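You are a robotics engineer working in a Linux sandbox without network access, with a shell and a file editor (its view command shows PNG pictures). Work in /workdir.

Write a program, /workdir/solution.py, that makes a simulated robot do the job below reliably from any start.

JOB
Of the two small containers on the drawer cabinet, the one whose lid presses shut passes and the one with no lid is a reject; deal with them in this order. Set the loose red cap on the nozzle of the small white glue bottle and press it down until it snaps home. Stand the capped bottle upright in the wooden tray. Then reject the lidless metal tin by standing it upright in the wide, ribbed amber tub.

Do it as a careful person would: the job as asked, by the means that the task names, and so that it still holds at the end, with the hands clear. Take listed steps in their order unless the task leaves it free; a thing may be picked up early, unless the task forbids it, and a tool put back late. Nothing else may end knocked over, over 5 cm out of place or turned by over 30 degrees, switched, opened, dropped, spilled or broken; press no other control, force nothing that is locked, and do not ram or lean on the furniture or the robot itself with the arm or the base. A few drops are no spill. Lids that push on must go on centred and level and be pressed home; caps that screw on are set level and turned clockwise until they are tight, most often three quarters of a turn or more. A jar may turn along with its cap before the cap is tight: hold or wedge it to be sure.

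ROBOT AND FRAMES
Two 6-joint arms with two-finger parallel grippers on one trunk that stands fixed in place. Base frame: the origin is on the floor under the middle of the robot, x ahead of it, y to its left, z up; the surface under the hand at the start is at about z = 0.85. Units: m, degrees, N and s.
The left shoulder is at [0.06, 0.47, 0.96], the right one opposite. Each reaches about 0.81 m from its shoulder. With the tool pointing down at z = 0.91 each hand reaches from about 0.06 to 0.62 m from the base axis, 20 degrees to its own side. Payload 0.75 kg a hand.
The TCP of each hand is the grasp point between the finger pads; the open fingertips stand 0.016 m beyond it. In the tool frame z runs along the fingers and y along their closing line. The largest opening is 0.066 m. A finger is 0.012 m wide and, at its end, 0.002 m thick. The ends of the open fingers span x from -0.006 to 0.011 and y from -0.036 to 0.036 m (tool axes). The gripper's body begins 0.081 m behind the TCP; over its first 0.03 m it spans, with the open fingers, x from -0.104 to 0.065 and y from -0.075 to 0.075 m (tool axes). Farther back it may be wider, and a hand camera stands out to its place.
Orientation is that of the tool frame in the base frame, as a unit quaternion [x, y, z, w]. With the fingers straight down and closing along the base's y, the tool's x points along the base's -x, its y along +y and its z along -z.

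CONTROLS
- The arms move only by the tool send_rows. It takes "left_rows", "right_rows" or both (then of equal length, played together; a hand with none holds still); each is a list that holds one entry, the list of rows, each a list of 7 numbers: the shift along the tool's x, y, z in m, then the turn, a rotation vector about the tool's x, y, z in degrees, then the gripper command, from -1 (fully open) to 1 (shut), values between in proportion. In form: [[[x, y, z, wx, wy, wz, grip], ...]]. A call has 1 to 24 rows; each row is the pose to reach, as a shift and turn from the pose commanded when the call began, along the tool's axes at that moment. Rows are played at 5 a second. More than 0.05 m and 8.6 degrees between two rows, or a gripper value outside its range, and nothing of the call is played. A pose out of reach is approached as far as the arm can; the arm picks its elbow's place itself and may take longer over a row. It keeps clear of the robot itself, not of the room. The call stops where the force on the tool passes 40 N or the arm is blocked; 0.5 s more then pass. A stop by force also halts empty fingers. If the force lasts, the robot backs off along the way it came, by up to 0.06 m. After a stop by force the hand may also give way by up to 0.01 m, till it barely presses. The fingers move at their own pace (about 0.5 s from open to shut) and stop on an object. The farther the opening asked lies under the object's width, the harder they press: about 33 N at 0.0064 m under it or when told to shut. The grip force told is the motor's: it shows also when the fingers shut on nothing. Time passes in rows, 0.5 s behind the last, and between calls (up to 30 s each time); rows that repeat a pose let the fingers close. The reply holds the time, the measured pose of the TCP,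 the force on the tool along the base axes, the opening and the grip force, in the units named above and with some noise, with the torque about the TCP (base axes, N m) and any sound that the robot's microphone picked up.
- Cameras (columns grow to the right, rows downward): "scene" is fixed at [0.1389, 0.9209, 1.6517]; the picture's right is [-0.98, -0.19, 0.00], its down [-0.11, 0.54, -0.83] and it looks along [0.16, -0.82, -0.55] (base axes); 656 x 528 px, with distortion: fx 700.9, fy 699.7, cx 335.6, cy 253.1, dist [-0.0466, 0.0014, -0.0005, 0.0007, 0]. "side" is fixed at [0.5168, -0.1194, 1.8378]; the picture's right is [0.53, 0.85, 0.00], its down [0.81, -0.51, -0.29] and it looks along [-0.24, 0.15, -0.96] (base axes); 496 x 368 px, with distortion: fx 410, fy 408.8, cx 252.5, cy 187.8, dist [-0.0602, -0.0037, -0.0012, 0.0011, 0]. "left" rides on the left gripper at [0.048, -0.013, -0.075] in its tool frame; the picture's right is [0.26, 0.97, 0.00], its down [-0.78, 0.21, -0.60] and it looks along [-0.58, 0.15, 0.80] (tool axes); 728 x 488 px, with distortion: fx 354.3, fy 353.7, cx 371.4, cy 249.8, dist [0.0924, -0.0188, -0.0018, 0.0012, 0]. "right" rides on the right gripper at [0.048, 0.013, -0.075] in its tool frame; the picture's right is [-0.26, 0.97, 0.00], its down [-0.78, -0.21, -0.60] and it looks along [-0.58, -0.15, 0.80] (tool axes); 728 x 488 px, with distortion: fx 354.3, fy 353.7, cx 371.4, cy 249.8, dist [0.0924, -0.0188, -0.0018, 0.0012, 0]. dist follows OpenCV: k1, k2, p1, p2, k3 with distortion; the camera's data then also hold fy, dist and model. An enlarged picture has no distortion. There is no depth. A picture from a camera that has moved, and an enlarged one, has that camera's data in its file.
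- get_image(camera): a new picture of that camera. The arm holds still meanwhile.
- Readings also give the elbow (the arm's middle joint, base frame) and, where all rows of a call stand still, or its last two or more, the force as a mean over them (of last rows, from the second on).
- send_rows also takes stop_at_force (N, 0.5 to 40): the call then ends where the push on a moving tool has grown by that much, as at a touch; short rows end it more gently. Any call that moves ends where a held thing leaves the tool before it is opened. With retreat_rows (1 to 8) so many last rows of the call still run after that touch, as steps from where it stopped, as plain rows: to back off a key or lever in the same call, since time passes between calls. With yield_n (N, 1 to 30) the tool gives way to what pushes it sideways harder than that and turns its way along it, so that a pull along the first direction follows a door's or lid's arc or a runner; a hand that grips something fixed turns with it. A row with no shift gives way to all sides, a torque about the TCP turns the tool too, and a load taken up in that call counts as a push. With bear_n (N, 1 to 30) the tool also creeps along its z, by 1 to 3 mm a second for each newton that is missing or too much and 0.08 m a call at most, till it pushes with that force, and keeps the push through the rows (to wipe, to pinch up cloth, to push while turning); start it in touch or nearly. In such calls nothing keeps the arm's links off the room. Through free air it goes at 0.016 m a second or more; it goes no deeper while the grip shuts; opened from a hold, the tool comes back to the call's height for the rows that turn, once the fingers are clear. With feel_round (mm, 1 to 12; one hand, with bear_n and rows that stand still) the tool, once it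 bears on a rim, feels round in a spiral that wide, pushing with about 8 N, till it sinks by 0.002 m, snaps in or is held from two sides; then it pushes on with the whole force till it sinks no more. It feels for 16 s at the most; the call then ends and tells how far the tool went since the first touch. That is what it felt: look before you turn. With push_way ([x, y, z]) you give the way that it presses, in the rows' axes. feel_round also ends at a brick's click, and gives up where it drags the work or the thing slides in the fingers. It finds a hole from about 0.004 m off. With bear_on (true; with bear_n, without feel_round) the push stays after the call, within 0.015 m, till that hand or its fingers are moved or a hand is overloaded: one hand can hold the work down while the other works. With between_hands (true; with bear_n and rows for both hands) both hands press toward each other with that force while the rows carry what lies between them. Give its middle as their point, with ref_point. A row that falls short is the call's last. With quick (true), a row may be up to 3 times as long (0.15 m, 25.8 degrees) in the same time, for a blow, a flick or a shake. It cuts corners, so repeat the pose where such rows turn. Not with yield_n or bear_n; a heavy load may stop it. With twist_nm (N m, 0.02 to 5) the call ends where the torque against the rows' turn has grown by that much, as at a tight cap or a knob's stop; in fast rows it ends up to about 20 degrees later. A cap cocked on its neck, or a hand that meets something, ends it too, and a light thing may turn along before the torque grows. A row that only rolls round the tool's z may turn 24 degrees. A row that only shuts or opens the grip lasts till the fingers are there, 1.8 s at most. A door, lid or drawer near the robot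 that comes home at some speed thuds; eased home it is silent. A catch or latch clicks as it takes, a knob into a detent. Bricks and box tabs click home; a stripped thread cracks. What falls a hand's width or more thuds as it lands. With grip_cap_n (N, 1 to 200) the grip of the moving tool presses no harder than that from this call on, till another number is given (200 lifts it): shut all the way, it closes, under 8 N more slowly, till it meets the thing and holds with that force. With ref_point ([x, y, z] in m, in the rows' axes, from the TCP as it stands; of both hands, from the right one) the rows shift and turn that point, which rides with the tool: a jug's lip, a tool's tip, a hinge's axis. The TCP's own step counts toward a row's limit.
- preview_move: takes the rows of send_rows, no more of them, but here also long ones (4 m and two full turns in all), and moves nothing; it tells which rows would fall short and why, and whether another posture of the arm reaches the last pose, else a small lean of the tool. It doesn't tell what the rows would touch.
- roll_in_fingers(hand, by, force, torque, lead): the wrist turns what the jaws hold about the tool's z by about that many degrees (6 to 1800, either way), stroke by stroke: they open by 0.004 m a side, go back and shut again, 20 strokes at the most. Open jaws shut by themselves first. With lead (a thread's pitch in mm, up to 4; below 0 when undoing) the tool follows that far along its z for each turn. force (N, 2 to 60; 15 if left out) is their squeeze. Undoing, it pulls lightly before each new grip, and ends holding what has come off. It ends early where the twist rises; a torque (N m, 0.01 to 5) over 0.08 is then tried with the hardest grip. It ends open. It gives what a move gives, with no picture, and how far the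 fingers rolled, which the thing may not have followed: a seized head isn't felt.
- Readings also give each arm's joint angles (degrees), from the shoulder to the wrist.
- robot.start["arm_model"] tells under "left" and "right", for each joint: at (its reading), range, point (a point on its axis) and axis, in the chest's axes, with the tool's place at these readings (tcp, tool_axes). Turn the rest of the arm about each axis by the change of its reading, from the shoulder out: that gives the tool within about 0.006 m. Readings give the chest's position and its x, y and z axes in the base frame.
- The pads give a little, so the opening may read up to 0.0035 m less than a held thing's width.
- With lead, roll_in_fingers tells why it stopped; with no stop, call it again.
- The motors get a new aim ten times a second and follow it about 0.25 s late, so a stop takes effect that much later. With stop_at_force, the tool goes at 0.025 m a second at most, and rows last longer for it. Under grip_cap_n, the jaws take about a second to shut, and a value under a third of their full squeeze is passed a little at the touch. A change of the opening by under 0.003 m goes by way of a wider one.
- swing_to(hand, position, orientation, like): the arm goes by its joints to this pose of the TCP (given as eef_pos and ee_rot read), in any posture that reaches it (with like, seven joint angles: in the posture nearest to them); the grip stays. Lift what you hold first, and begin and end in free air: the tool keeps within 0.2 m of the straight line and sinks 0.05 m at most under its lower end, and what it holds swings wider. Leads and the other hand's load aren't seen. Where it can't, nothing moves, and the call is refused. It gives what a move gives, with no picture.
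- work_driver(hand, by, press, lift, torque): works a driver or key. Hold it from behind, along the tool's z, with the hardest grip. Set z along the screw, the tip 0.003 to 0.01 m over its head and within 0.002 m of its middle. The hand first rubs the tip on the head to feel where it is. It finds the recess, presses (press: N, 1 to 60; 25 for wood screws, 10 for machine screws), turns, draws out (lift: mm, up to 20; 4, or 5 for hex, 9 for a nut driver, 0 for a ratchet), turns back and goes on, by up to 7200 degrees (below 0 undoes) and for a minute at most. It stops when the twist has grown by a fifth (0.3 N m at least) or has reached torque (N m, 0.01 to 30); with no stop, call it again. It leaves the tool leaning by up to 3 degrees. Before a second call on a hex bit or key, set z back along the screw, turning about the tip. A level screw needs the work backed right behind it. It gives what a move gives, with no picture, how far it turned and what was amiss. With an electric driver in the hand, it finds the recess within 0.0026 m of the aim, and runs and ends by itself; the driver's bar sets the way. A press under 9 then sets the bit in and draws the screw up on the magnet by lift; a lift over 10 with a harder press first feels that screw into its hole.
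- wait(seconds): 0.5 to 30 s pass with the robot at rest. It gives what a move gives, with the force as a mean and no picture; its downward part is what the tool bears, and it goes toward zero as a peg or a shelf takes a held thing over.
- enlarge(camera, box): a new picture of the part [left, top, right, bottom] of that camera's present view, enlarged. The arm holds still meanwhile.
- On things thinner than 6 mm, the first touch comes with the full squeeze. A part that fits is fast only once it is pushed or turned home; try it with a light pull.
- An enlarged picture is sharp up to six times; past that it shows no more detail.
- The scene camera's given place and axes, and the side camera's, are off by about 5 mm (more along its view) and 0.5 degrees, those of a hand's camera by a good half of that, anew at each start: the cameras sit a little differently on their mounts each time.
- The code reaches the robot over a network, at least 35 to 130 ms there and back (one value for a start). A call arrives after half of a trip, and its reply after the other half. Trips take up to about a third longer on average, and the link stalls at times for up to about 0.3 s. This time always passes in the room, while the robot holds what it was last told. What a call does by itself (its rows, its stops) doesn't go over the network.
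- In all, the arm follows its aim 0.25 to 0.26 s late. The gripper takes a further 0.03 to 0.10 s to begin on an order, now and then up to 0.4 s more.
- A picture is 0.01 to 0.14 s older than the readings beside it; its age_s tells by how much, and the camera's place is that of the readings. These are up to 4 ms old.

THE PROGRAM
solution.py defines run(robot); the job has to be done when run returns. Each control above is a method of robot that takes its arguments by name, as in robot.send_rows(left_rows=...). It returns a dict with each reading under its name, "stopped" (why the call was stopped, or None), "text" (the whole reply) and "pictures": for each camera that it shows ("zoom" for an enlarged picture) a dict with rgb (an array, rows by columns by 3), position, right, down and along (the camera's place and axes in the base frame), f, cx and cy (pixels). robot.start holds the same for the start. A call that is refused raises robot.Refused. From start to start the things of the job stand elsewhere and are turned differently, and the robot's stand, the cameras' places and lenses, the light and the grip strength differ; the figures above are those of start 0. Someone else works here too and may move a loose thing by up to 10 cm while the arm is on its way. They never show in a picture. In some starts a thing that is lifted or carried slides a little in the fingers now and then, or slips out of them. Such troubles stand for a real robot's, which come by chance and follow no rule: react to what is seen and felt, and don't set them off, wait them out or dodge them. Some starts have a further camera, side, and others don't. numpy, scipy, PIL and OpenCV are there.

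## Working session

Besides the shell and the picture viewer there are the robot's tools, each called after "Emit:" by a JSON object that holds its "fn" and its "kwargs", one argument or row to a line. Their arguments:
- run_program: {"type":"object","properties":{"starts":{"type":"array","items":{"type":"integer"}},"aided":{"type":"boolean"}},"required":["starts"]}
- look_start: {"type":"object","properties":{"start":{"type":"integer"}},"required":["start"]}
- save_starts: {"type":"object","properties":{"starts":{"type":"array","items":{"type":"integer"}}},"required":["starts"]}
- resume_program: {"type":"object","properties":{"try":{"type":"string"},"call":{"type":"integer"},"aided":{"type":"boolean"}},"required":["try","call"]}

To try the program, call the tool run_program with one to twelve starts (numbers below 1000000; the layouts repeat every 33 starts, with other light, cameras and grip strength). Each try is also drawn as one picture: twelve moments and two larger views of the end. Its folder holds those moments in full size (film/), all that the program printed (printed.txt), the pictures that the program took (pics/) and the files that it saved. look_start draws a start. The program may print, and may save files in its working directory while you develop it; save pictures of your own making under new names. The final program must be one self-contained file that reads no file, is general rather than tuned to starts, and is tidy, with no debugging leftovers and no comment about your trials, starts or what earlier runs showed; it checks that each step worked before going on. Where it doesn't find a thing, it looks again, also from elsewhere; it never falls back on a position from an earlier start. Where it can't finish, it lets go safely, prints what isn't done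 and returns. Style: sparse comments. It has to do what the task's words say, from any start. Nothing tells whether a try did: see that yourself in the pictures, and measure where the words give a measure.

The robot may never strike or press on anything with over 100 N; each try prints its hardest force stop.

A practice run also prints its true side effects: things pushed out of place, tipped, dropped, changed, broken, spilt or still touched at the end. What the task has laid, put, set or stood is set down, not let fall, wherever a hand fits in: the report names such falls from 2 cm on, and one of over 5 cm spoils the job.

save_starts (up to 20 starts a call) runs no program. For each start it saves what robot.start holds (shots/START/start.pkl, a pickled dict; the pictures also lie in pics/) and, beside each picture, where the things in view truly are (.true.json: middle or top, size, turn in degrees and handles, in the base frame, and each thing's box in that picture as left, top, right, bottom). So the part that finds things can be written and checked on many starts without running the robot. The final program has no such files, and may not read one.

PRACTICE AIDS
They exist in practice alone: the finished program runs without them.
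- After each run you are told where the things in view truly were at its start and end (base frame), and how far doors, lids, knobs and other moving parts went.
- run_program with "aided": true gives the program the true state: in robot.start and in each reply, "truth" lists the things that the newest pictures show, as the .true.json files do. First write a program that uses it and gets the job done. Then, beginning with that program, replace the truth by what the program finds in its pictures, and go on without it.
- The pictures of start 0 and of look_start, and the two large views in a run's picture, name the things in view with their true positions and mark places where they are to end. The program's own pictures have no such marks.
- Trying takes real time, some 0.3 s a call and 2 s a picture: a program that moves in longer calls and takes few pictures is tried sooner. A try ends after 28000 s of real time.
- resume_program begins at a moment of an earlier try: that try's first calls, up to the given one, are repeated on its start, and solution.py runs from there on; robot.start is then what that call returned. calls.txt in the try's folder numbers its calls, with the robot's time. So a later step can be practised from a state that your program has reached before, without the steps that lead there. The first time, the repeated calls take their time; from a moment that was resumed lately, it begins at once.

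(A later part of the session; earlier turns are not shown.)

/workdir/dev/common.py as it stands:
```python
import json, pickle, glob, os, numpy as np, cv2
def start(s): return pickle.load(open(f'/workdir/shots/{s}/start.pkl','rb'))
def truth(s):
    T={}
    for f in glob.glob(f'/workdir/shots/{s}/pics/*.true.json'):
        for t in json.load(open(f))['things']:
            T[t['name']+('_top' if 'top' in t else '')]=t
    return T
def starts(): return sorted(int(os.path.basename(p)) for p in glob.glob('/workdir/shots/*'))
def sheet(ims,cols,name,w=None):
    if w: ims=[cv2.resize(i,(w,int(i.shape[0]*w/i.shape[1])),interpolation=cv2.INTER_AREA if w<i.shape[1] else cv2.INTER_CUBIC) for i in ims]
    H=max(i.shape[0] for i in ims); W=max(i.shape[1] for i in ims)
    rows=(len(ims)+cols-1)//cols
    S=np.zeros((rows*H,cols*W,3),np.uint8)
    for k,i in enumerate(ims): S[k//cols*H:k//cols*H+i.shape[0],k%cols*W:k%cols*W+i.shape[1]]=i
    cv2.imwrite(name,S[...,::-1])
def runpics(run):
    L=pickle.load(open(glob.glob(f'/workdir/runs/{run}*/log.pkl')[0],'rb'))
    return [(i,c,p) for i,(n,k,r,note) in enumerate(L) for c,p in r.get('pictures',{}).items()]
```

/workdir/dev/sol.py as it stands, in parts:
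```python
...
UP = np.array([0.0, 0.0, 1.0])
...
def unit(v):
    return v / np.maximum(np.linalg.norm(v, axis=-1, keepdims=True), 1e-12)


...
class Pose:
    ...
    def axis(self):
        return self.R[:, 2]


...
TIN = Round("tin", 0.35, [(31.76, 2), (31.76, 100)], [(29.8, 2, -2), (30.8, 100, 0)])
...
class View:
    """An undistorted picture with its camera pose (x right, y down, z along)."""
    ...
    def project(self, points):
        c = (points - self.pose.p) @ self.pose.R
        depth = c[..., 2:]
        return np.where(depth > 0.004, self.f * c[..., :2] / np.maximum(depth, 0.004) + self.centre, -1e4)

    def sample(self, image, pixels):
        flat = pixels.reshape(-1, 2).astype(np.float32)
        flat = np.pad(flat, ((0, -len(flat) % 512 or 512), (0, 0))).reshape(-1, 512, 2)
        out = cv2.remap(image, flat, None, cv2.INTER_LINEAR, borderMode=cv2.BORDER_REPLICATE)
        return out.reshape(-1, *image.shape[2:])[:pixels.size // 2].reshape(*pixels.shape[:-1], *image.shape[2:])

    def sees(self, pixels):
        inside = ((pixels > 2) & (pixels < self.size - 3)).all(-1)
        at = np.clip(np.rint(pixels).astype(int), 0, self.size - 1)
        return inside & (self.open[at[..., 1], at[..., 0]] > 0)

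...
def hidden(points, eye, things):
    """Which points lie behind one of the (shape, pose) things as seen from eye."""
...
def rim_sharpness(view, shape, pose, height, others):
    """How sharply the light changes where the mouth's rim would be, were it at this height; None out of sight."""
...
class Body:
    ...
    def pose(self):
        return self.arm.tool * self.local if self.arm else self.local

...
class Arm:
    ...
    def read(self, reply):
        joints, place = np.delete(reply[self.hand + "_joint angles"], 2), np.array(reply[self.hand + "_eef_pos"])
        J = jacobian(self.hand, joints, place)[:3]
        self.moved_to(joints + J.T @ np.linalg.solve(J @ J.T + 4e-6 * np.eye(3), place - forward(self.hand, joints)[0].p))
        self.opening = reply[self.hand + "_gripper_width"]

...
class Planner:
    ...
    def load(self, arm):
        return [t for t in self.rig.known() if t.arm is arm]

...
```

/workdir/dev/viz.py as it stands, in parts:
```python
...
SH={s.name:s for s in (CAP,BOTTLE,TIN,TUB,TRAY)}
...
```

View /workdir/runs/047_start205/film.png

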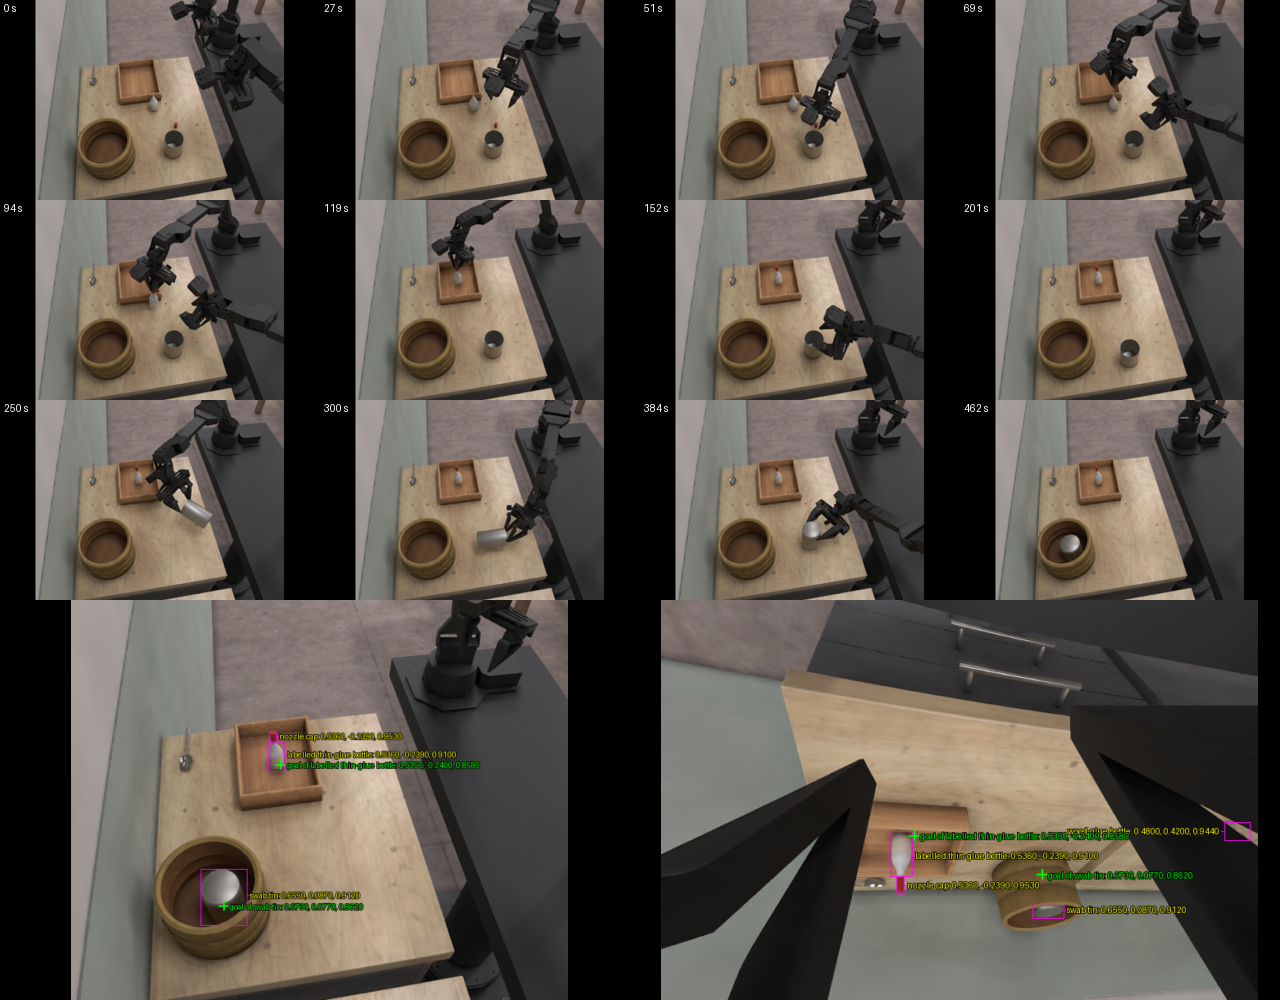

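```bash
cd /workdir; cat src/d_search.py; ls runs/047_start205/tr | sed -n 1,200p | tr '\n' ' '; cat dev/t_end.py | head -60; cat dev/sh.py
```

```text
def ramp(x, low, high):
    return np.clip((x - low) / (high - low), 0, 1)


def likeness(view, shape):
    """How much each pixel has the colour of this thing."""
    red, blue, light = np.moveaxis(view.colour - view.wood.astype(np.float32), 2, 0)
    grey = 0.87 * blue - 0.5 * red
    if shape is CAP:
        return ramp(red + 0.8 * blue, 0.12, 0.35) * ramp(red, 0.1, 0.25)
    if shape in (BOTTLE, CAPPED):
        return ramp(grey, 0.05, 0.15) * ramp(light, -0.8, -0.45)
    if shape is TIN:
        return ramp(grey, 0.02, 0.1) * (0.4 + 0.6 * ramp(-light, 0.1, 0.5))
    if shape is TUB:
        return ramp(red - blue, 0.1, 0.22) * (0.3 + 0.7 * np.maximum(ramp(-light, 0.2, 0.5), ramp(-blue - red, 0.03, 0.12)))
    return ramp(red, 0.04, 0.09) * ramp(blue + 1.6 * red, -0.06, 0.02) * ramp(light, -1.0, -0.6)


def colour_scores(view, shape, like, places, R, least=0.6):
    """For each place of the thing: its colour inside the outline less its colour just outside."""
    if shape is TRAY:
        inner = block(np.linspace(-0.07, 0.07, 4), np.linspace(-0.09, 0.09, 5), (0.02, 0.045))
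        rim = np.linspace(-1, 1, 5)
        outer = np.vstack([block(rim * 0.07, (-0.135, 0.135), (0.025,)), block((-0.115, 0.115), rim * 0.09, (0.025,))])
        inner, outer = places[:, None] + inner @ R.T, places[:, None] + outer @ R.T
    else:
        sight = unit(places + R[:, 2] * shape.height / 2 - view.pose.p)
        u = unit(np.cross(R[:, 2], sight))
        v, w = np.cross(sight, u), np.cross(R[:, 2], u)
        spots = lambda a: places[:, None] + a[:, :1] * u[:, None] + a[:, 1:2] * w[:, None] + a[:, 2:] * R[:, 2]
        r, h = shape.radius, shape.height
        ring = np.c_[np.cos(np.arange(12) * np.pi / 6), np.sin(np.arange(12) * np.pi / 6), np.zeros(12)]
        if shape is TIN and R[2, 2] > 0.7:
            inner, outer = spots(np.vstack([0.8 * r * ring, 0.4 * r * ring[::2]]) + h * UP), spots(1.3 * r * ring + h * UP)
        else:
            z = np.linspace(0.42, 0.74, 5) * h if shape in (BOTTLE, CAPPED) else np.linspace(0.12, 0.9, 5) * h
            inner = spots(np.vstack([0.7 * shape.width_at(t) * ring[::2] + t * UP for t in z]))
            gap = 0.15 * r + 0.002 + 1.5 * np.linalg.norm(places.mean(0) - view.pose.p) / view.f
            ends = (r * np.abs(sight @ R[:, 2]) + gap)[:, None] * v
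            outer = np.concatenate([spots(block((-r - gap, r + gap), (0,), z)), (places - ends)[:, None],
                                    (places + h * R[:, 2] + ends)[:, None]], axis=1)
    means = []
    for points, share in ((inner, least), (outer, 0.4)):
        pixels = view.project(points)
        seen = view.sees(pixels)
        means.append((view.sample(like, pixels) * seen).sum(1) / np.maximum(seen.sum(1), share * seen.shape[1]))
    return means[0] - 0.7 * means[1]


def sharpest(view, shape, pose, shifts, step, others):
    """The pose, shifted to where its outline meets the most contrast; the shifts lie step apart."""
    points, _, normals, _ = outline(view, shape, pose, others)
    if len(points) < 12:
        return pose
    pixels = view.project(points[::2] + shifts[:, None])
    across = normals[::2] * max(0.6 * step * view.f / np.linalg.norm(pose.p - view.pose.p), 1.0)
    jump = (view.sample(view.colour, pixels + across) - view.sample(view.colour, pixels - across)) * [2.5, 2.5, 1]
    return pose.shifted(shifts[(ramp(np.linalg.norm(jump, axis=2), 0.03, 0.16) * view.sees(pixels)).sum(1).argmax()])


def search(view, shape, middle, spread, attitudes, doubt, others, plane=np.eye(3)[:2], judge=lambda fit: fit.credit):
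    """Best fit of the thing with its middle within spread of a point of the plane; attitudes are its possible axes."""
    like = likeness(view, shape)
    step = min(max(0.22 * shape.radius, 0.002), 0.012)
    a, b = (np.arange(-s, s + step / 2, step) for s in np.broadcast_to(spread, 2))
    grid = (middle + a[:, None, None] * plane[0] + b[None, :, None] * plane[1]).reshape(-1, 3)
    if shape is CAP:
        near = view.sample(cv2.dilate(like, np.ones((9, 9))), view.project(grid)) > 0.3
    else:
        near = np.ones(len(grid), bool)
    guesses = [(1.0, Pose(middle - attitudes[0][:, 2] * shape.height / 2, attitudes[0]))]
    for R in attitudes:
        places, score = grid - R[:, 2] * shape.height / 2, np.zeros(len(grid))
        if near.any():
            score[near] = colour_scores(view, shape, like, places[near], R)
        smooth = cv2.GaussianBlur(score.reshape(len(a), len(b)), (0, 0), 0.8)
        peaks = np.flatnonzero((smooth == maximum_filter(smooth, 7)).ravel() & (score > 0.2))
        guesses += [(score[k], Pose(places[k], R)) for k in peaks]

    def fitted(pose, slack):
        fit = refine(view, shape, pose, doubt, slack * shape.radius + 0.002, others)
        fit.colour = colour_scores(view, shape, like, fit.pose.p[None], fit.pose.R)[0]
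        fit.guess = Pose(fit.pose(shape.height / 2 * UP) - pose.axis * shape.height / 2, pose.R)
        return fit

    guesses, few = [pose for _, pose in sorted(guesses, key=lambda guess: -guess[0])], 5 + len(attitudes) // 3
    best = max((fitted(pose, slack) for pose in guesses[:few] for slack in (0.2, 0.07)), key=judge)
    if best.support < 0.85:
        shifts = block(*[np.arange(-15, 16) * step / 2] * 2, (0,))[:, :2] @ plane
        best = max([best] + [fitted(sharpest(view, shape, pose, shifts, step / 2, others), 0.07)
                             for pose in guesses[:few + 10]], key=judge)
    if 0.3 < best.support < 0.85:
        hops = [0.17 * shape.radius * (np.cos(a) * plane[0] + np.sin(a) * plane[1]) for a in np.arange(8) * np.pi / 4]
        best = max([best] + [fitted(best.guess.shifted(hop), 0.07) for hop in hops], key=judge)
    return best


def attitudes_of(shape, lying):
    if lying:
        return [pointing(yaw, 90) for yaw in range(0, 180 if shape in (CAP, TIN) else 360, 10)]
    return [rot_z(a) for a in np.radians(np.arange(-90, 90, 15))] if shape is TRAY else [np.eye(3)]


def rim_sharpness(view, shape, pose, height, others):
    """How sharply the light changes where the mouth's rim would be, were it at this height; None out of sight."""
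    if shape is CAP:
        radius, reach, arc = 0.003, 1.2, np.add.outer([-np.pi / 2, np.pi / 2], np.linspace(-0.4, 0.4, 10)).ravel()
    else:
        radius, reach, arc = 0.0313, 2.2, np.linspace(-1, 1, 20)
    eye = pose.inv()(view.pose.p)
    ring = lambda a: pose(np.c_[radius * np.cos(a), radius * np.sin(a), np.full(len(a), height)])
    arc = arc + np.arctan2(eye[1], eye[0])
    pixels, scale = view.project(ring(arc)), view.f / np.linalg.norm(eye - height * UP) * MM
    seen = view.sees(pixels) & ~hidden(ring(arc), view.pose.p, others)
    if seen.sum() < 8 or scale < 1.5:
        return None
    step, tangents = max(0.25 * scale, 0.6), unit(view.project(ring(arc + 0.01)) - pixels)
    across = np.arange(-reach * scale, reach * scale + step / 2, step)
    at = (pixels[:, None, None] + across[None, :, None, None] * (tangents[:, ::-1] * [1, -1])[:, None, None]
          + np.arange(-1, 2)[None, None, :, None] * step * tangents[:, None, None])
    light = view.sample(view.colour[..., 2], at).mean(2)
    return np.median(np.abs(light[:, 2:] - light[:, :-2]).max(1)[seen])


def bench_edges(view, axis, middles):
    """For each place of the cabinet's middle along this axis, how clearly the wood ends at the two edges across it."""
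    along = BENCH[1 - axis] + np.linspace(-1, 1, 100) * BENCH_HALF[1 - axis]
    order, score = [axis, 1 - axis, 2], 0
    for way in (-1, 1):
        lines = [view.project(block(middles + way * (BENCH_HALF[axis] + beyond), along, (TABLE,))[:, order])
                 for beyond in (-0.006, 0.006)]
        inner, outer = ((view.sample(view.colour, pixels) - view.wood) / [0.06, 0.08, 0.25] for pixels in lines)
        wood = 1 - ramp(np.linalg.norm(inner * [1, 1, 0.62], axis=1), 0.6, 1.2)
        ends = (wood * ramp(np.linalg.norm(outer - inner, axis=1), 0.3, 1.0)).reshape(len(middles), -1)
        seen = (view.sees(lines[0]) & view.sees(lines[1])).reshape(ends.shape)
        score += (ends * seen).sum(1) / np.maximum(seen.sum(1), 50)
    return score


def find_bench(views):
    """The middle of the cabinet's top; the hands' cameras, whose places are known less well, only choose among edges."""
    middle = BENCH.copy()
    for axis in (0, 1):
        middles = BENCH[axis] + np.arange(-0.15, 0.15, 0.003)
        scores = {camera: bench_edges(view, axis, middles) for camera, view in views.items()}
        total = sum(0.5 * maximum_filter(score, 21) if camera.arm else score for camera, score in scores.items())
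        middle[axis] = middles[gaussian_filter(total, 1.5).argmax()]
    return middle


def find_fingers(view, tool, opening):
    """Where the camera sees its own open fingers, which are dark against whatever lies behind them."""
    fingers = Fingers(opening)
    points, normals = fingers.edges(tool.inv()(view.pose.p))
    normals = unit((normals @ tool.R.T @ view.pose.R)[:, :2])
    shifts = block(*[np.arange(-11, 11.1, 1) * MM] * 3)
    pixels = view.project(tool(points)[None] + shifts[:, None])
    light = view.colour[..., 2]
    step = np.clip(view.sample(light, pixels + 3 * normals) - view.sample(light, pixels - 3 * normals), -0.1, 0.5)
    shift = shifts[((step * view.sees(pixels)).mean(1) - 150 * (shifts ** 2).sum(1)).argmax()]
    return refine(view, fingers, tool.shifted(shift), freedom(0.004, 0.3), 0.0012)
002_scene.jpg 003_scene.jpg 004_scene.jpg 005_scene.jpg 006_scene.jpg 007_left.jpg 007_right.jpg 007_scene.jpg 007_side.jpg 012_right.jpg 013_right.jpg 015_right.jpg 016_right.jpg 020_right.jpg 024_right.jpg 028_right.jpg 030_right.jpg 033_right.jpg 036_right.jpg 038_left.jpg 039_right.jpg 040_scene.jpg 041_left.jpg 042_right.jpg 044_right.jpg 045_scene.jpg 046_left.jpg 047_right.jpg 056_right.jpg 061_right.jpg 062_right.jpg 063_right.jpg 065_right.jpg 067_right.jpg 072_scene.jpg 076_left.jpg 077_scene.jpg 079_left.jpg 080_left.jpg 083_left.jpg 089_left.jpg 092_left.jpg 097_scene.jpg 098_scene.jpg 102_left.jpg 102_scene.jpg 102_side.jpg 107_right.jpg 108_right.jpg 110_right.jpg 111_right.jpg 118_right.jpg 121_right.jpg 123_right.jpg 126_right.jpg 131_right.jpg 132_scene.jpg 133_right.jpg 135_right.jpg 136_scene.jpg 137_right.jpg 139_right.jpg 146_right.jpg 147_scene.jpg 148_right.jpg 150_right.jpg 151_right.jpg 153_right.jpg 155_right.jpg 165_left.jpg 166_left.jpg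 167_left.jpg 169_left.jpg 170_left.jpg 174_left.jpg 177_left.jpg 180_left.jpg 182_left.jpg 184_left.jpg 187_left.jpg 192_left.jpg 193_left.jpg 195_left.jpg 197_left.jpg 204_left.jpg 205_scene.jpg 207_left.jpg 208_left.jpg 213_left.jpg 215_left.jpg 218_left.jpg 222_left.jpg 223_left.jpg 224_scene.jpg 226_left.jpg 228_left.jpg 233_scene.jpg 236_scene.jpg 237_scene.jpg 238_scene.jpg 239_scene.jpg from viz import *; import sys
for run in sys.argv[2:]:
    L=getlog(run); F=pickle.load(open(glob.glob(f'/workdir/runs/{run}/fits.pkl')[0],'rb')); seen=set(); out={}
    for f in F:
        if f['name']!=sys.argv[1] or f['held'] or f['sup']<.7 or L[f['i']][0]!='enlarge': continue
        v=View(pic(L,f['i']))
        if abs(v.f-f['f'])>1 or f['i'] in seen: continue
        seen.add(f['i']); v.pose=Pose(*f['vpose']); v.open=cv2.imdecode(f['open'],0); pose=Pose(*f['pose']); sh=SH[f['name']]
        for way,h in ((-1,0.),(1,sh.height)):
            facing=way*unit(v.pose.p-pose(h*UP))@pose.axis
            r=rim_sharpness(v,sh,pose,h,[]) if .22<facing<.8 else None
            if r is not None: out.setdefault(str(np.rint(way*pose.axis*1.3).astype(int)),[]).append(f"{f['cam'][:2]}{facing:.1f}:{r:.2f}")
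    for k,x in out.items(): print(run[4:],k,*x[:9])
import sys,glob,cv2; sys.path.insert(0,'/workdir/dev')
from common import sheet
run=sorted(glob.glob(f'/workdir/runs/{sys.argv[1]}*'))[-1]; out=sys.argv[2]; ids=sys.argv[3:]
w=int(ids.pop()[1:]) if ids[-1][0]=='w' else 660
ims=[]
for i in ids:
    f=glob.glob(f'{run}/tr/{int(i):03d}_*')[0]; im=cv2.imread(f)[...,::-1].copy(); cv2.putText(im,f.split('/')[-1][:-4],(5,22),0,.8,(0,255,255),2); ims.append(im)
sheet(ims,min(len(ims),max(2,1980//w) if len(ims)>4 else 2),f'/workdir/v/{out}.png',w)
```

```bash
cd /workdir; ls runs/047_start205/pics | grep -E '^(098|10[0-2])' ; cat dev/mont.py dev/viz.py; python dev/mont.py v/a.png runs/047_start205/pics/10[0-2]*.png runs/047_start205/tr/102_left.jpg
```

```text
098_zoom.json
098_zoom.png
101_left.json
101_left.png
102_zoom.json
102_zoom.png
import sys,cv2,numpy as np
out=sys.argv[1]; ims=[]
for f in sys.argv[2:]:
    im=cv2.imread(f); s=min(420/im.shape[1],330/im.shape[0]); im=cv2.resize(im,None,fx=s,fy=s,interpolation=cv2.INTER_AREA)
    c=np.zeros((330,420,3),np.uint8); c[:im.shape[0],:im.shape[1]]=im; cv2.putText(c,f.split('/')[-1][:-4],(4,16),0,0.55,(0,255,255),2); ims.append(c)
while len(ims)%3: ims.append(np.zeros_like(ims[0]))
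cv2.imwrite(out,np.vstack([np.hstack(ims[i:i+3]) for i in range(0,len(ims),3)]))
from common import *
import sol
from sol import *
np.set_printoptions(precision=2,suppress=True,linewidth=200)
NAMES={'cap':('nozzle cap',.012),'bottle':('labelled thin-glue bottle',.052),'tin':('swab tin',.05),'tub':('wax tub_top',.012),'tray':('wooden tray_top',.008)}
SH={s.name:s for s in (CAP,BOTTLE,TIN,TUB,TRAY)}
def tpose(T,n):
    t=T[NAMES[n][0]]; return Pose([*t.get('centre',t.get('top'))[:2],.85])
def tdict(lst): return {t['name']+('_top' if 'top' in t else ''):t for t in lst}
def draw(view,items,k=1,crop=None,size=500,mask=True):
    im=view.rgb.copy(); o=np.zeros(2)
    if mask: im[view.open<1]=im[view.open<1]//2+np.array([0,0,70],np.uint8)
    if crop is not None:
        px=view.project(crop[1](crop[0].hull())); c=(px.min(0)+px.max(0))/2; h=np.ptp(px,axis=0).max()*.62+3; k=size/2/h; o=c-h
        im=cv2.warpAffine(im,np.array([[k,0,-k*o[0]],[0,k,-k*o[1]]]),(size,size),flags=cv2.INTER_CUBIC)
    elif k!=1: im=cv2.warpAffine(im,np.array([[k,0,0],[0,k,0]],float),tuple((view.size*k).astype(int)),flags=cv2.INTER_CUBIC)
    for sh,pose,*col in items:
        for u,v in (outline(view,sh,pose,[])[1]-o)*k: cv2.circle(im,(int(u*16),int(v*16)),18,col[0] if col else (0,255,0),-1,cv2.LINE_AA,4)
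    return im
def loadlog(run): return pickle.load(open(sorted(glob.glob(f'/workdir/runs/{run}*/log.pkl'))[0],'rb'))
def rpose(r,h): return Pose(r[h+'_eef_pos'],Rotation.from_quat(r[h+'_ee_rot']).as_matrix())
def mkview(r,cam,pic=None,wood=None):
    v=View(pic or r['pictures'][cam],wood)
    for h in SIDE:
        tool=rpose(r,h); own=h==cam
        for k,part in enumerate(hand_parts(h,r[h+'_gripper_width'])):
            if not own or k<2: v.hide(tool(part),0.002 if own else 0.004)
        if not own:
            for c,rad in zip(*arm_balls(h,np.array(r[h+'_joint angles'])[[0,1,3,4,5,6]])):
                v.hide(c+block(*[(-.55*rad,.55*rad)]*3),0)
    return v
class Group:
    name='group'
    def __init__(s,items): s.items=items; s.height=0; s.radius=1
    def edges(s,eye):
        P,N=[],[]
        for sh,pose in s.items:
            p,n=sh.edges(pose.inv()(eye)); p=pose(p); k=~hidden(p,eye,s.items)
            if sh is CAP: k&=np.arange(len(k))%3==0
            P.append(p[k]); N.append(n[k]@pose.R.T)
        return np.vstack(P),np.vstack(N)
    def distance(s,p): return np.ones(p.shape[:-1])
def camfit(v,items,tool,inits):
    """returns E with true tool = E * read tool"""
    G=Group(items); best=None
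    for E in inits:
        f=Fit(E.inv())
        dist=.2
        piv=v.pose([0,0,dist])
        for slack in (.012,):
            f=refine(v,G,f.pose,.015,4,slack,pivot=piv)
        if best is None or f.support>best.support: best=f
    best=refine(v,G,best.pose,.03,6,.003,pivot=piv)
    return best.pose.inv(),best.support
def getlog(run):
    L=pickle.load(open(sorted(glob.glob(f'/workdir/runs/{run}*/log.pkl'),key=len)[0],'rb'))
    for n,k,o,_ in L:
        for p in (o.get('pictures') or {}).values():
            if 'jpg' in p: p['rgb']=cv2.imdecode(p['jpg'],cv2.IMREAD_COLOR)
    return L
def pic(L,i): return list(L[i][2]['pictures'].values())[0]
```

View /workdir/v/a.png

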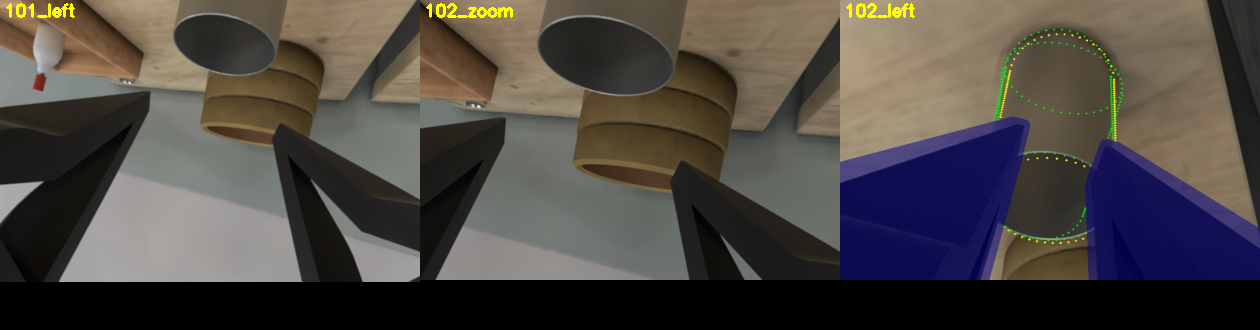

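```bash
cd /workdir; ls runs/*/log.pkl | wc -l; grep -l '\] end' runs/*/log.txt | while read f; do echo "$(dirname $f | cut -d/ -f2): $(grep -c '>> inspect tin' $f)/$(grep -c '>> inspect cap' $f) su $(grep -c '>> stand_up tin' $f)/$(grep -c '>> stand_up cap' $f)"; done | column -c 200
```

```text
199bash: column: command not found
```

```bash
cd /workdir; grep -l '\] end' runs/*/log.txt | while read f; do echo -n "$(dirname $f | cut -d/ -f2): $(grep -c '>> inspect tin' $f)/$(grep -c '>> inspect cap' $f) su $(grep -c '>> stand_up tin' $f)/$(grep -c '>> stand_up cap' $f); "; done; cd dev; cat > t_end2.py <<'E'
"""collect views of the tin's ends"""
from viz import *; import sys
D=[]
for d in sorted(glob.glob('/workdir/runs/*/fits.pkl')):
    run=d.split('/')[-2]
    if run<'020': continue
    try: F=pickle.load(open(d,'rb')); L=pickle.load(open(d.replace('fits','log'),'rb'))
    except Exception as e: continue
    fell='inspect tin' in open(d.replace('fits.pkl','log.txt')).read()
    if not fell and hash(run)%3: continue
    best={}
    for f in F:
        if f['name']!='tin' or f['sup']<.6: continue
        for i in range(f['i'],max(f['i']-4,0),-1):
            ps=L[i][2].get('pictures') or {}
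            if L[i][0]=='enlarge' and L[i][1]['camera']==f['cam'] and abs(ps['zoom']['f']-f['f'])<1:
                if i not in best or f['sup']>best[i]['sup']: best[i]=f
                break
    for i,f in best.items():
        p=dict(L[i][2]['pictures']['zoom']); D.append(dict(run=run,i=i,f=f,pic=p,fell=fell))
pickle.dump(D,open('ends.pkl','wb')); print(len(D))
E
time python t_end2.py
```

```text
025_start0: 1/0 su 0/0; 025_start10: 1/0 su 0/0; 025_start12: 6/1 su 0/0; 025_start2: 1/0 su 0/0; 025_start9: 1/0 su 0/0; 026_start2: 0/1 su 0/0; 026_start4: 0/1 su 0/1; 026_start9: 1/0 su 1/0; 027_start2: 0/1 su 0/5; 027_start4: 0/1 su 0/0; 027_start6: 0/1 su 0/0; 034_start104: 4/0 su 0/0; 038_start149: 1/0 su 0/0; 039_start119: 1/0 su 0/0; 039_start171: 1/0 su 1/0; 039_start177: 1/0 su 0/0; 043_start57: 1/0 su 0/0; 044_start119: 1/0 su 0/0; 044_start177: 1/0 su 0/0; 044_start26: 2/0 su 0/0; 044_start57: 4/0 su 5/0; 045_start119: 1/0 su 0/0; 045_start177: 1/0 su 0/0; 045_start26: 1/0 su 0/0; 045_start57: 1/0 su 1/0; 047_start205: 1/0 su 2/0; 047_start216: 2/0 su 3/0; 1437
real	0m13.578s
user	0m4.852s
sys	0m1.980s
```

```bash
cd /workdir/dev; cat > t_end3.py <<'E'
from viz import *; import sys
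D=pickle.load(open('ends.pkl','rb')); out=[]
def view(d):
    p=dict(d['pic']); p['rgb']=cv2.imdecode(p['jpg'],1); v=View(p,np.zeros(3)); v.pose=Pose(*d['f']['vpose']); v.open=cv2.imdecode(d['f']['open'],0); return v
if __name__=='__main__':
  for k,d in enumerate(D):
    f=d['f']; v=view(d); pose=Pose(*f['pose']); others=[(SH[n],Pose(p,R)) for n,p,R in f['others']]
    for way,h in ((-1,0.),(1,.1)):
        facing=way*unit(v.pose.p-pose(h*UP))@pose.axis
        r=rim_sharpness(v,TIN,pose,h,others) if .15<facing else None
        if r is not None: out.append(dict(k=k,h=h,run=d['run'],i=d['i'],cam=f['cam'],facing=facing,r=r,sup=f['sup'],held=f['held'],up=way*pose.axis[2],fell=d['fell']))
  pickle.dump(out,open('ends2.pkl','wb'))
  for cam in ('scene','side','left','right'):
    for lo,hi in ((.15,.4),(.4,.6),(.6,.8),(.8,.9),(.9,1)):
        r=np.array([o['r'] for o in out if o['cam']==cam and lo<o['facing']<=hi and not o['fell']])
        if len(r): print(cam,lo,len(r),np.percentile(r,[0,2,10,50,90]))
E
python t_end3.py; cat > t_end4.py <<'E'
from t_end3 import *
O=pickle.load(open('ends2.pkl','rb'))
sel=sorted([o for o in O if eval(sys.argv[1])],key=lambda o:o['r']); print(len(sel))
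sel=[sel[int(k)] for k in np.linspace(0,len(sel)-1,min(len(sel),60))]
ims=[]
for o in sel:
    d=D[o['k']]; v=view(d); pose=Pose(*d['f']['pose'])
    a=np.linspace(0,6.3,20); px=v.project(pose(np.c_[.032*np.cos(a),.032*np.sin(a),0*a+o['h']])); c=(px.min(0)+px.max(0))/2; h=np.ptp(px,axis=0).max()*.65; k=75/h; oo=c-h
    im=cv2.warpAffine(cv2.GaussianBlur(v.rgb,(0,0),max(.4/k,.3)),np.array([[k,0,-k*oo[0]],[0,k,-k*oo[1]]]),(150,150))
    cv2.putText(im,f"{o['r']:.2f} {o['cam'][:2]} {o['facing']:.2f}",(2,12),0,.45,(0,255,255),1); cv2.putText(im,f"{o['k']} s{o['sup']:.2f}",(2,145),0,.45,(0,255,255),1); ims.append(im)
sheet(ims,10,'/workdir/v/a.png')
E
python t_end4.py "o['r']<.25"
```

```text
scene 0.4 30 [0.52 0.53 0.57 0.74 0.84]
scene 0.6 54 [0.31 0.34 0.58 0.73 1.02]
scene 0.8 43 [0.23 0.27 0.41 0.59 0.94]
scene 0.9 34 [0.33 0.33 0.34 0.39 0.76]
side 0.9 9 [0.26 0.26 0.26 0.47 0.58]
left 0.15 125 [0.01 0.14 0.33 0.47 0.78]
left 0.4 139 [0.01 0.02 0.26 0.41 0.6 ]
left 0.6 25 [0.16 0.17 0.2  0.34 0.44]
left 0.9 3 [0.35 0.35 0.35 0.35 0.37]
right 0.15 10 [0.5  0.5  0.51 0.75 0.87]
right 0.4 3 [0.42 0.42 0.42 0.42 0.59]
153
```

View /workdir/v/a.png

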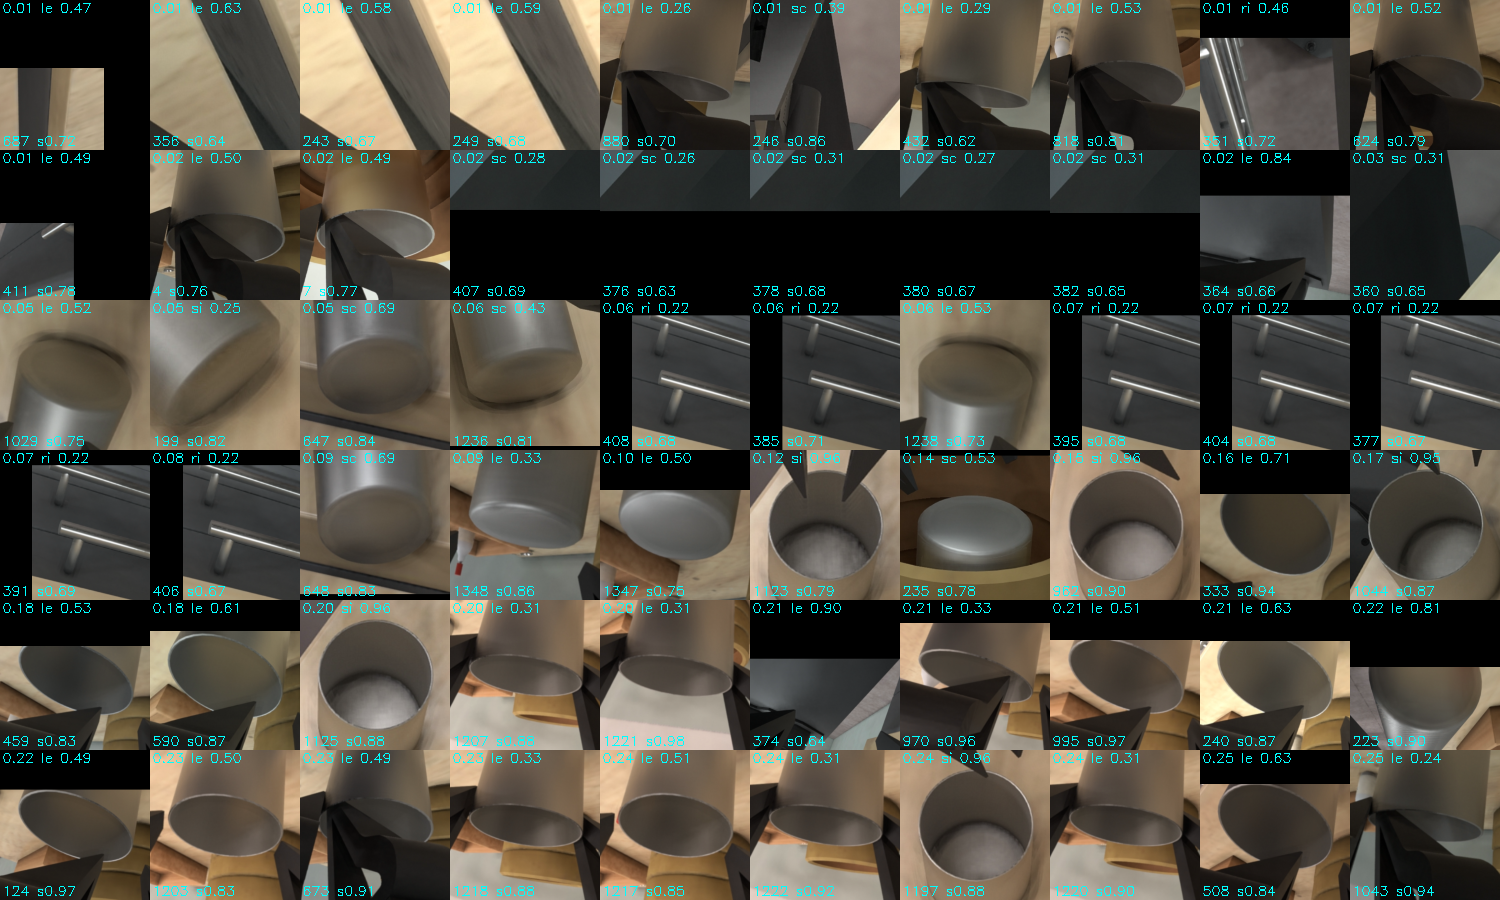

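```bash
cd /workdir/dev; python t_end4.py "o['r']>.03 and (abs(o['up'])<.7 and not 340<o['k']<415 or o['run']=='047_start205' and o['i']>190 or o['run']=='025_start12' or o['h']==0 and not 340<o['k']<415)"
```

```text
107
```

View /workdir/v/a.png

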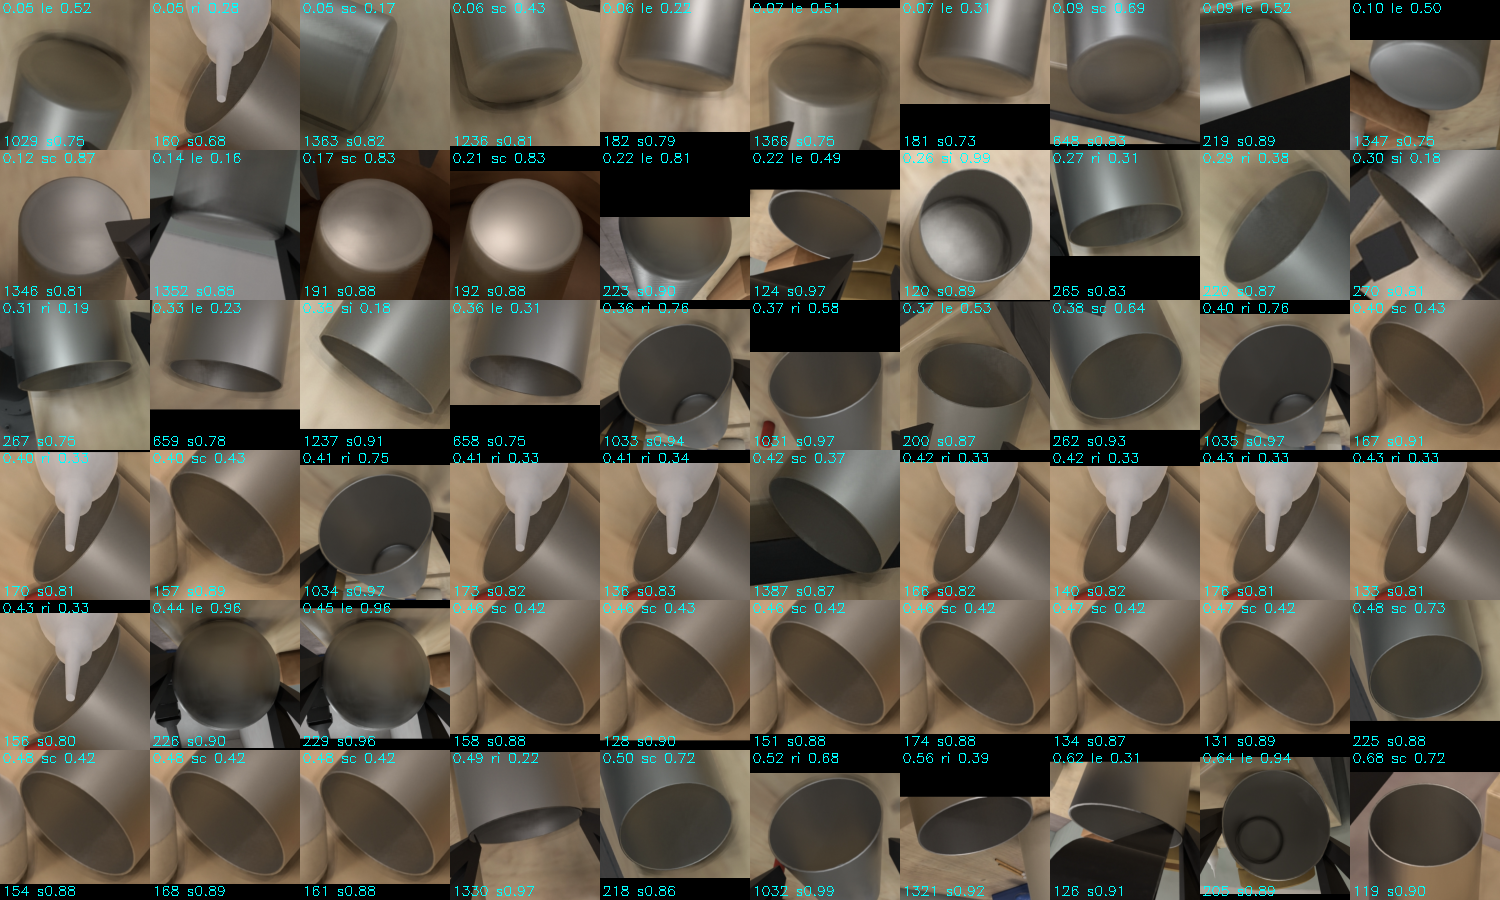

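```bash
cd /workdir/dev; cat > t_end5.py <<'E'
from t_end3 import *
O=pickle.load(open('ends2.pkl','rb'))
def strips(view,pose,height,others,reach=3.2,arc=np.linspace(-1.1,1.1,22)):
    radius=.0313; eye=pose.inv()(view.pose.p)
    ring=lambda a: pose(np.c_[radius*np.cos(a),radius*np.sin(a),np.full(len(a),height)])
    arc=arc+np.arctan2(eye[1],eye[0])
    pixels,scale=view.project(ring(arc)),view.f/np.linalg.norm(eye-height*UP)*MM
    seen=view.sees(pixels)&~hidden(ring(arc),view.pose.p,others)
    if seen.sum()<8 or scale<1.5: return None
    step,t=max(.25*scale,.6),unit(view.project(ring(arc+.01))-pixels)
    ac=np.arange(-reach*scale,reach*scale+step/2,step)
    at=pixels[:,None,None]+ac[None,:,None,None]*(t[:,::-1]*[1,-1])[:,None,None]+np.arange(-2,3)[None,None,:,None]*1.5*step*t[:,None,None]
    return view.sample(view.colour[...,2],at).mean(2)[seen],scale
P=[]
for o in O:
    if o['run']=='034_start104' and 340<o['k']<415 or o['held'] or not .2<o['facing']<.9: continue
    d=D[o['k']]; f=d['f']; s=strips(view(d),Pose(*f['pose']),o['h'],[(SH[n],Pose(p,R)) for n,p,R in f['others']])
    if s is None: continue
    L,o['scale']=s; o['L']=L; o['g']=o['r']
    k=3; o['r']=np.median(np.minimum(L[:,k:-k]-L[:,:-2*k],L[:,k:-k]-L[:,2*k:]).max(1))
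    k=2; o['c']=np.median((2*L[:,k:-k]-L[:,:-2*k]-L[:,2*k:]).max(1))
    P.append(o)
pickle.dump(P,open('ends3.pkl','wb')); print(len(P))
E
python t_end5.py; sed -i "s/ends2.pkl/ends3.pkl/; s/key=lambda o:o\['r'\])/key=lambda o:o['c'])[:60]/; s/{o\['r'\]:.2f} {o\['cam'\]\[:2\]} {o\['facing'\]:.2f}/{o['c']:.3f} {o['r']:.3f} {o['g']:.2f}/; s/s{o\['sup'\]:.2f}/s{o['sup']:.2f} {o['cam'][:2]} {o['scale']:.1f}/" t_end4.py; python t_end4.py True
```

```text
655
60
```

View /workdir/v/a.png

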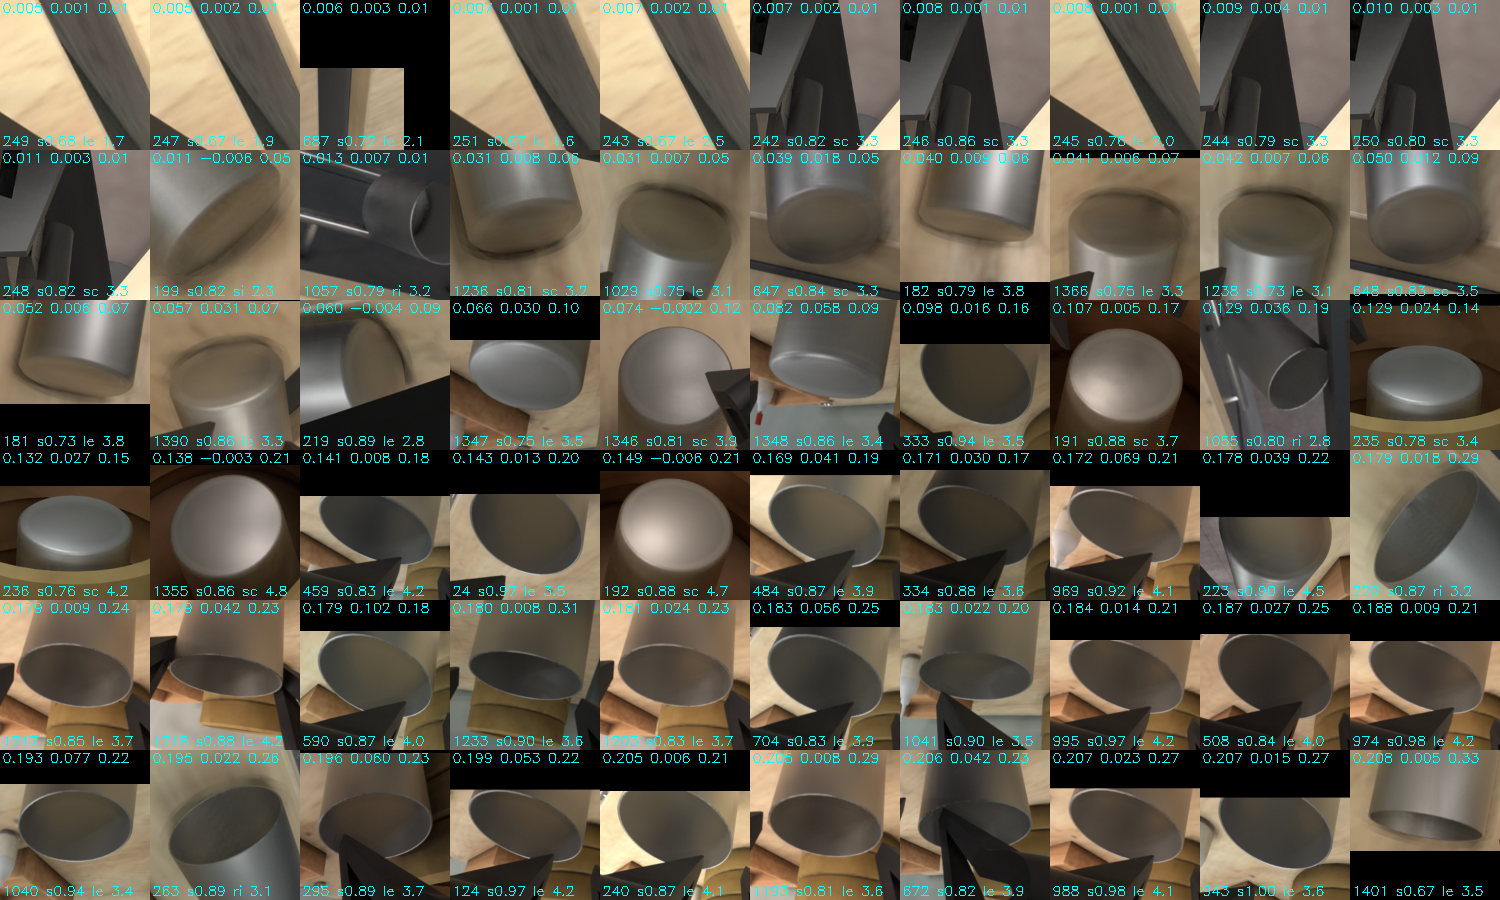

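```bash
cd /workdir/dev; cat > t_end6.py <<'E'
from t_end3 import *
P=pickle.load(open('ends3.pkl','rb'))
bott={199,1236,1029,647,182,1366,1238,648,181,1390,219,1347,1346,1348,191,235,236,1355,192}
false={249,247,687,251,243,242,246,245,244,250,248,1057,1055}
for name,fn in dict(a=lambda L:L[:,2:]-L[:,:-2],b=lambda L:L[:,:-2]-L[:,2:]).items():
  for q in (50,70):
    val=lambda o:np.percentile(fn(o['L']).max(1),q)
    print(name,q,'bottoms',np.sort([val(o) for o in P if o['k'] in bott])); print('  mouths',np.sort([val(o) for o in P if o['k'] not in bott|false])[:20]); print('  false',np.sort([val(o) for o in P if o['k'] in false]))
E
python t_end6.py
```

```text
a 50 bottoms [0.01 0.01 0.01 0.02 0.04 0.04 0.05 0.05 0.06 0.07 0.08 0.09 0.1  0.11 0.14 0.15 0.17 0.21 0.21]
  mouths [0.01 0.01 0.01 0.01 0.01 0.02 0.02 0.02 0.02 0.02 0.02 0.02 0.02 0.02 0.02 0.02 0.02 0.02 0.02 0.02]
  false [0.   0.   0.01 0.01 0.01 0.01 0.01 0.01 0.01 0.01 0.01 0.01 0.17]
a 70 bottoms [0.01 0.01 0.02 0.03 0.05 0.05 0.09 0.11 0.11 0.11 0.13 0.13 0.14 0.17 0.17 0.17 0.23 0.23 0.25]
  mouths [0.02 0.02 0.02 0.02 0.02 0.02 0.02 0.02 0.03 0.03 0.03 0.03 0.03 0.03 0.03 0.03 0.03 0.03 0.03 0.04]
  false [0.01 0.01 0.01 0.01 0.01 0.01 0.01 0.01 0.01 0.01 0.02 0.03 0.36]
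b 50 bottoms [0.   0.   0.01 0.01 0.02 0.02 0.02 0.03 0.03 0.04 0.04 0.04 0.05 0.05 0.05 0.05 0.06 0.06 0.09]
  mouths [0.02 0.03 0.03 0.03 0.04 0.04 0.05 0.05 0.05 0.05 0.05 0.05 0.05 0.06 0.06 0.06 0.06 0.06 0.07 0.07]
  false [0.01 0.01 0.01 0.01 0.01 0.01 0.01 0.01 0.01 0.01 0.01 0.01 0.11]
b 70 bottoms [0.01 0.01 0.01 0.01 0.02 0.04 0.04 0.06 0.07 0.07 0.07 0.08 0.08 0.09 0.09 0.1  0.1  0.11 0.12]
  mouths [0.03 0.04 0.08 0.09 0.11 0.11 0.12 0.12 0.12 0.13 0.13 0.14 0.14 0.14 0.14 0.14 0.14 0.15 0.15 0.15]
  false [0.01 0.01 0.01 0.01 0.01 0.01 0.01 0.01 0.01 0.01 0.01 0.01 0.17]
```

```bash
cd /workdir/dev; sed -i "s/fn(o\['L'\])/fn(o['L'][:,::1 if o['h'] else -1])/" t_end6.py; cat >> t_end6.py <<'E'
for o in P: o['c']=np.median((lambda L:L[:,:-2]-L[:,2:])(o['L'][:,::1 if o['h'] else -1]).max(1))
pickle.dump(P,open('ends3.pkl','wb'))
E
python t_end6.py | tail -6; python t_end4.py "o['k'] not in {249,247,687,251,243,242,246,245,244,250,248}"
```

```text
b 50 bottoms [0.   0.   0.01 0.01 0.03 0.03 0.04 0.04 0.04 0.05 0.05 0.05 0.05 0.06 0.06 0.06 0.07 0.09 0.09]
  mouths [0.17 0.17 0.18 0.18 0.18 0.18 0.19 0.19 0.2  0.2  0.2  0.21 0.21 0.22 0.22 0.22 0.22 0.22 0.23 0.23]
  false [0.   0.   0.01 0.01 0.01 0.01 0.01 0.01 0.01 0.01 0.01 0.01 0.17]
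b 70 bottoms [0.01 0.01 0.01 0.01 0.06 0.07 0.07 0.08 0.08 0.09 0.09 0.1  0.1  0.11 0.11 0.11 0.12 0.13 0.14]
  mouths [0.19 0.21 0.22 0.25 0.26 0.26 0.26 0.27 0.27 0.27 0.27 0.28 0.28 0.28 0.28 0.28 0.28 0.29 0.29 0.3 ]
  false [0.01 0.01 0.01 0.01 0.01 0.01 0.01 0.01 0.01 0.01 0.02 0.03 0.36]
60
```

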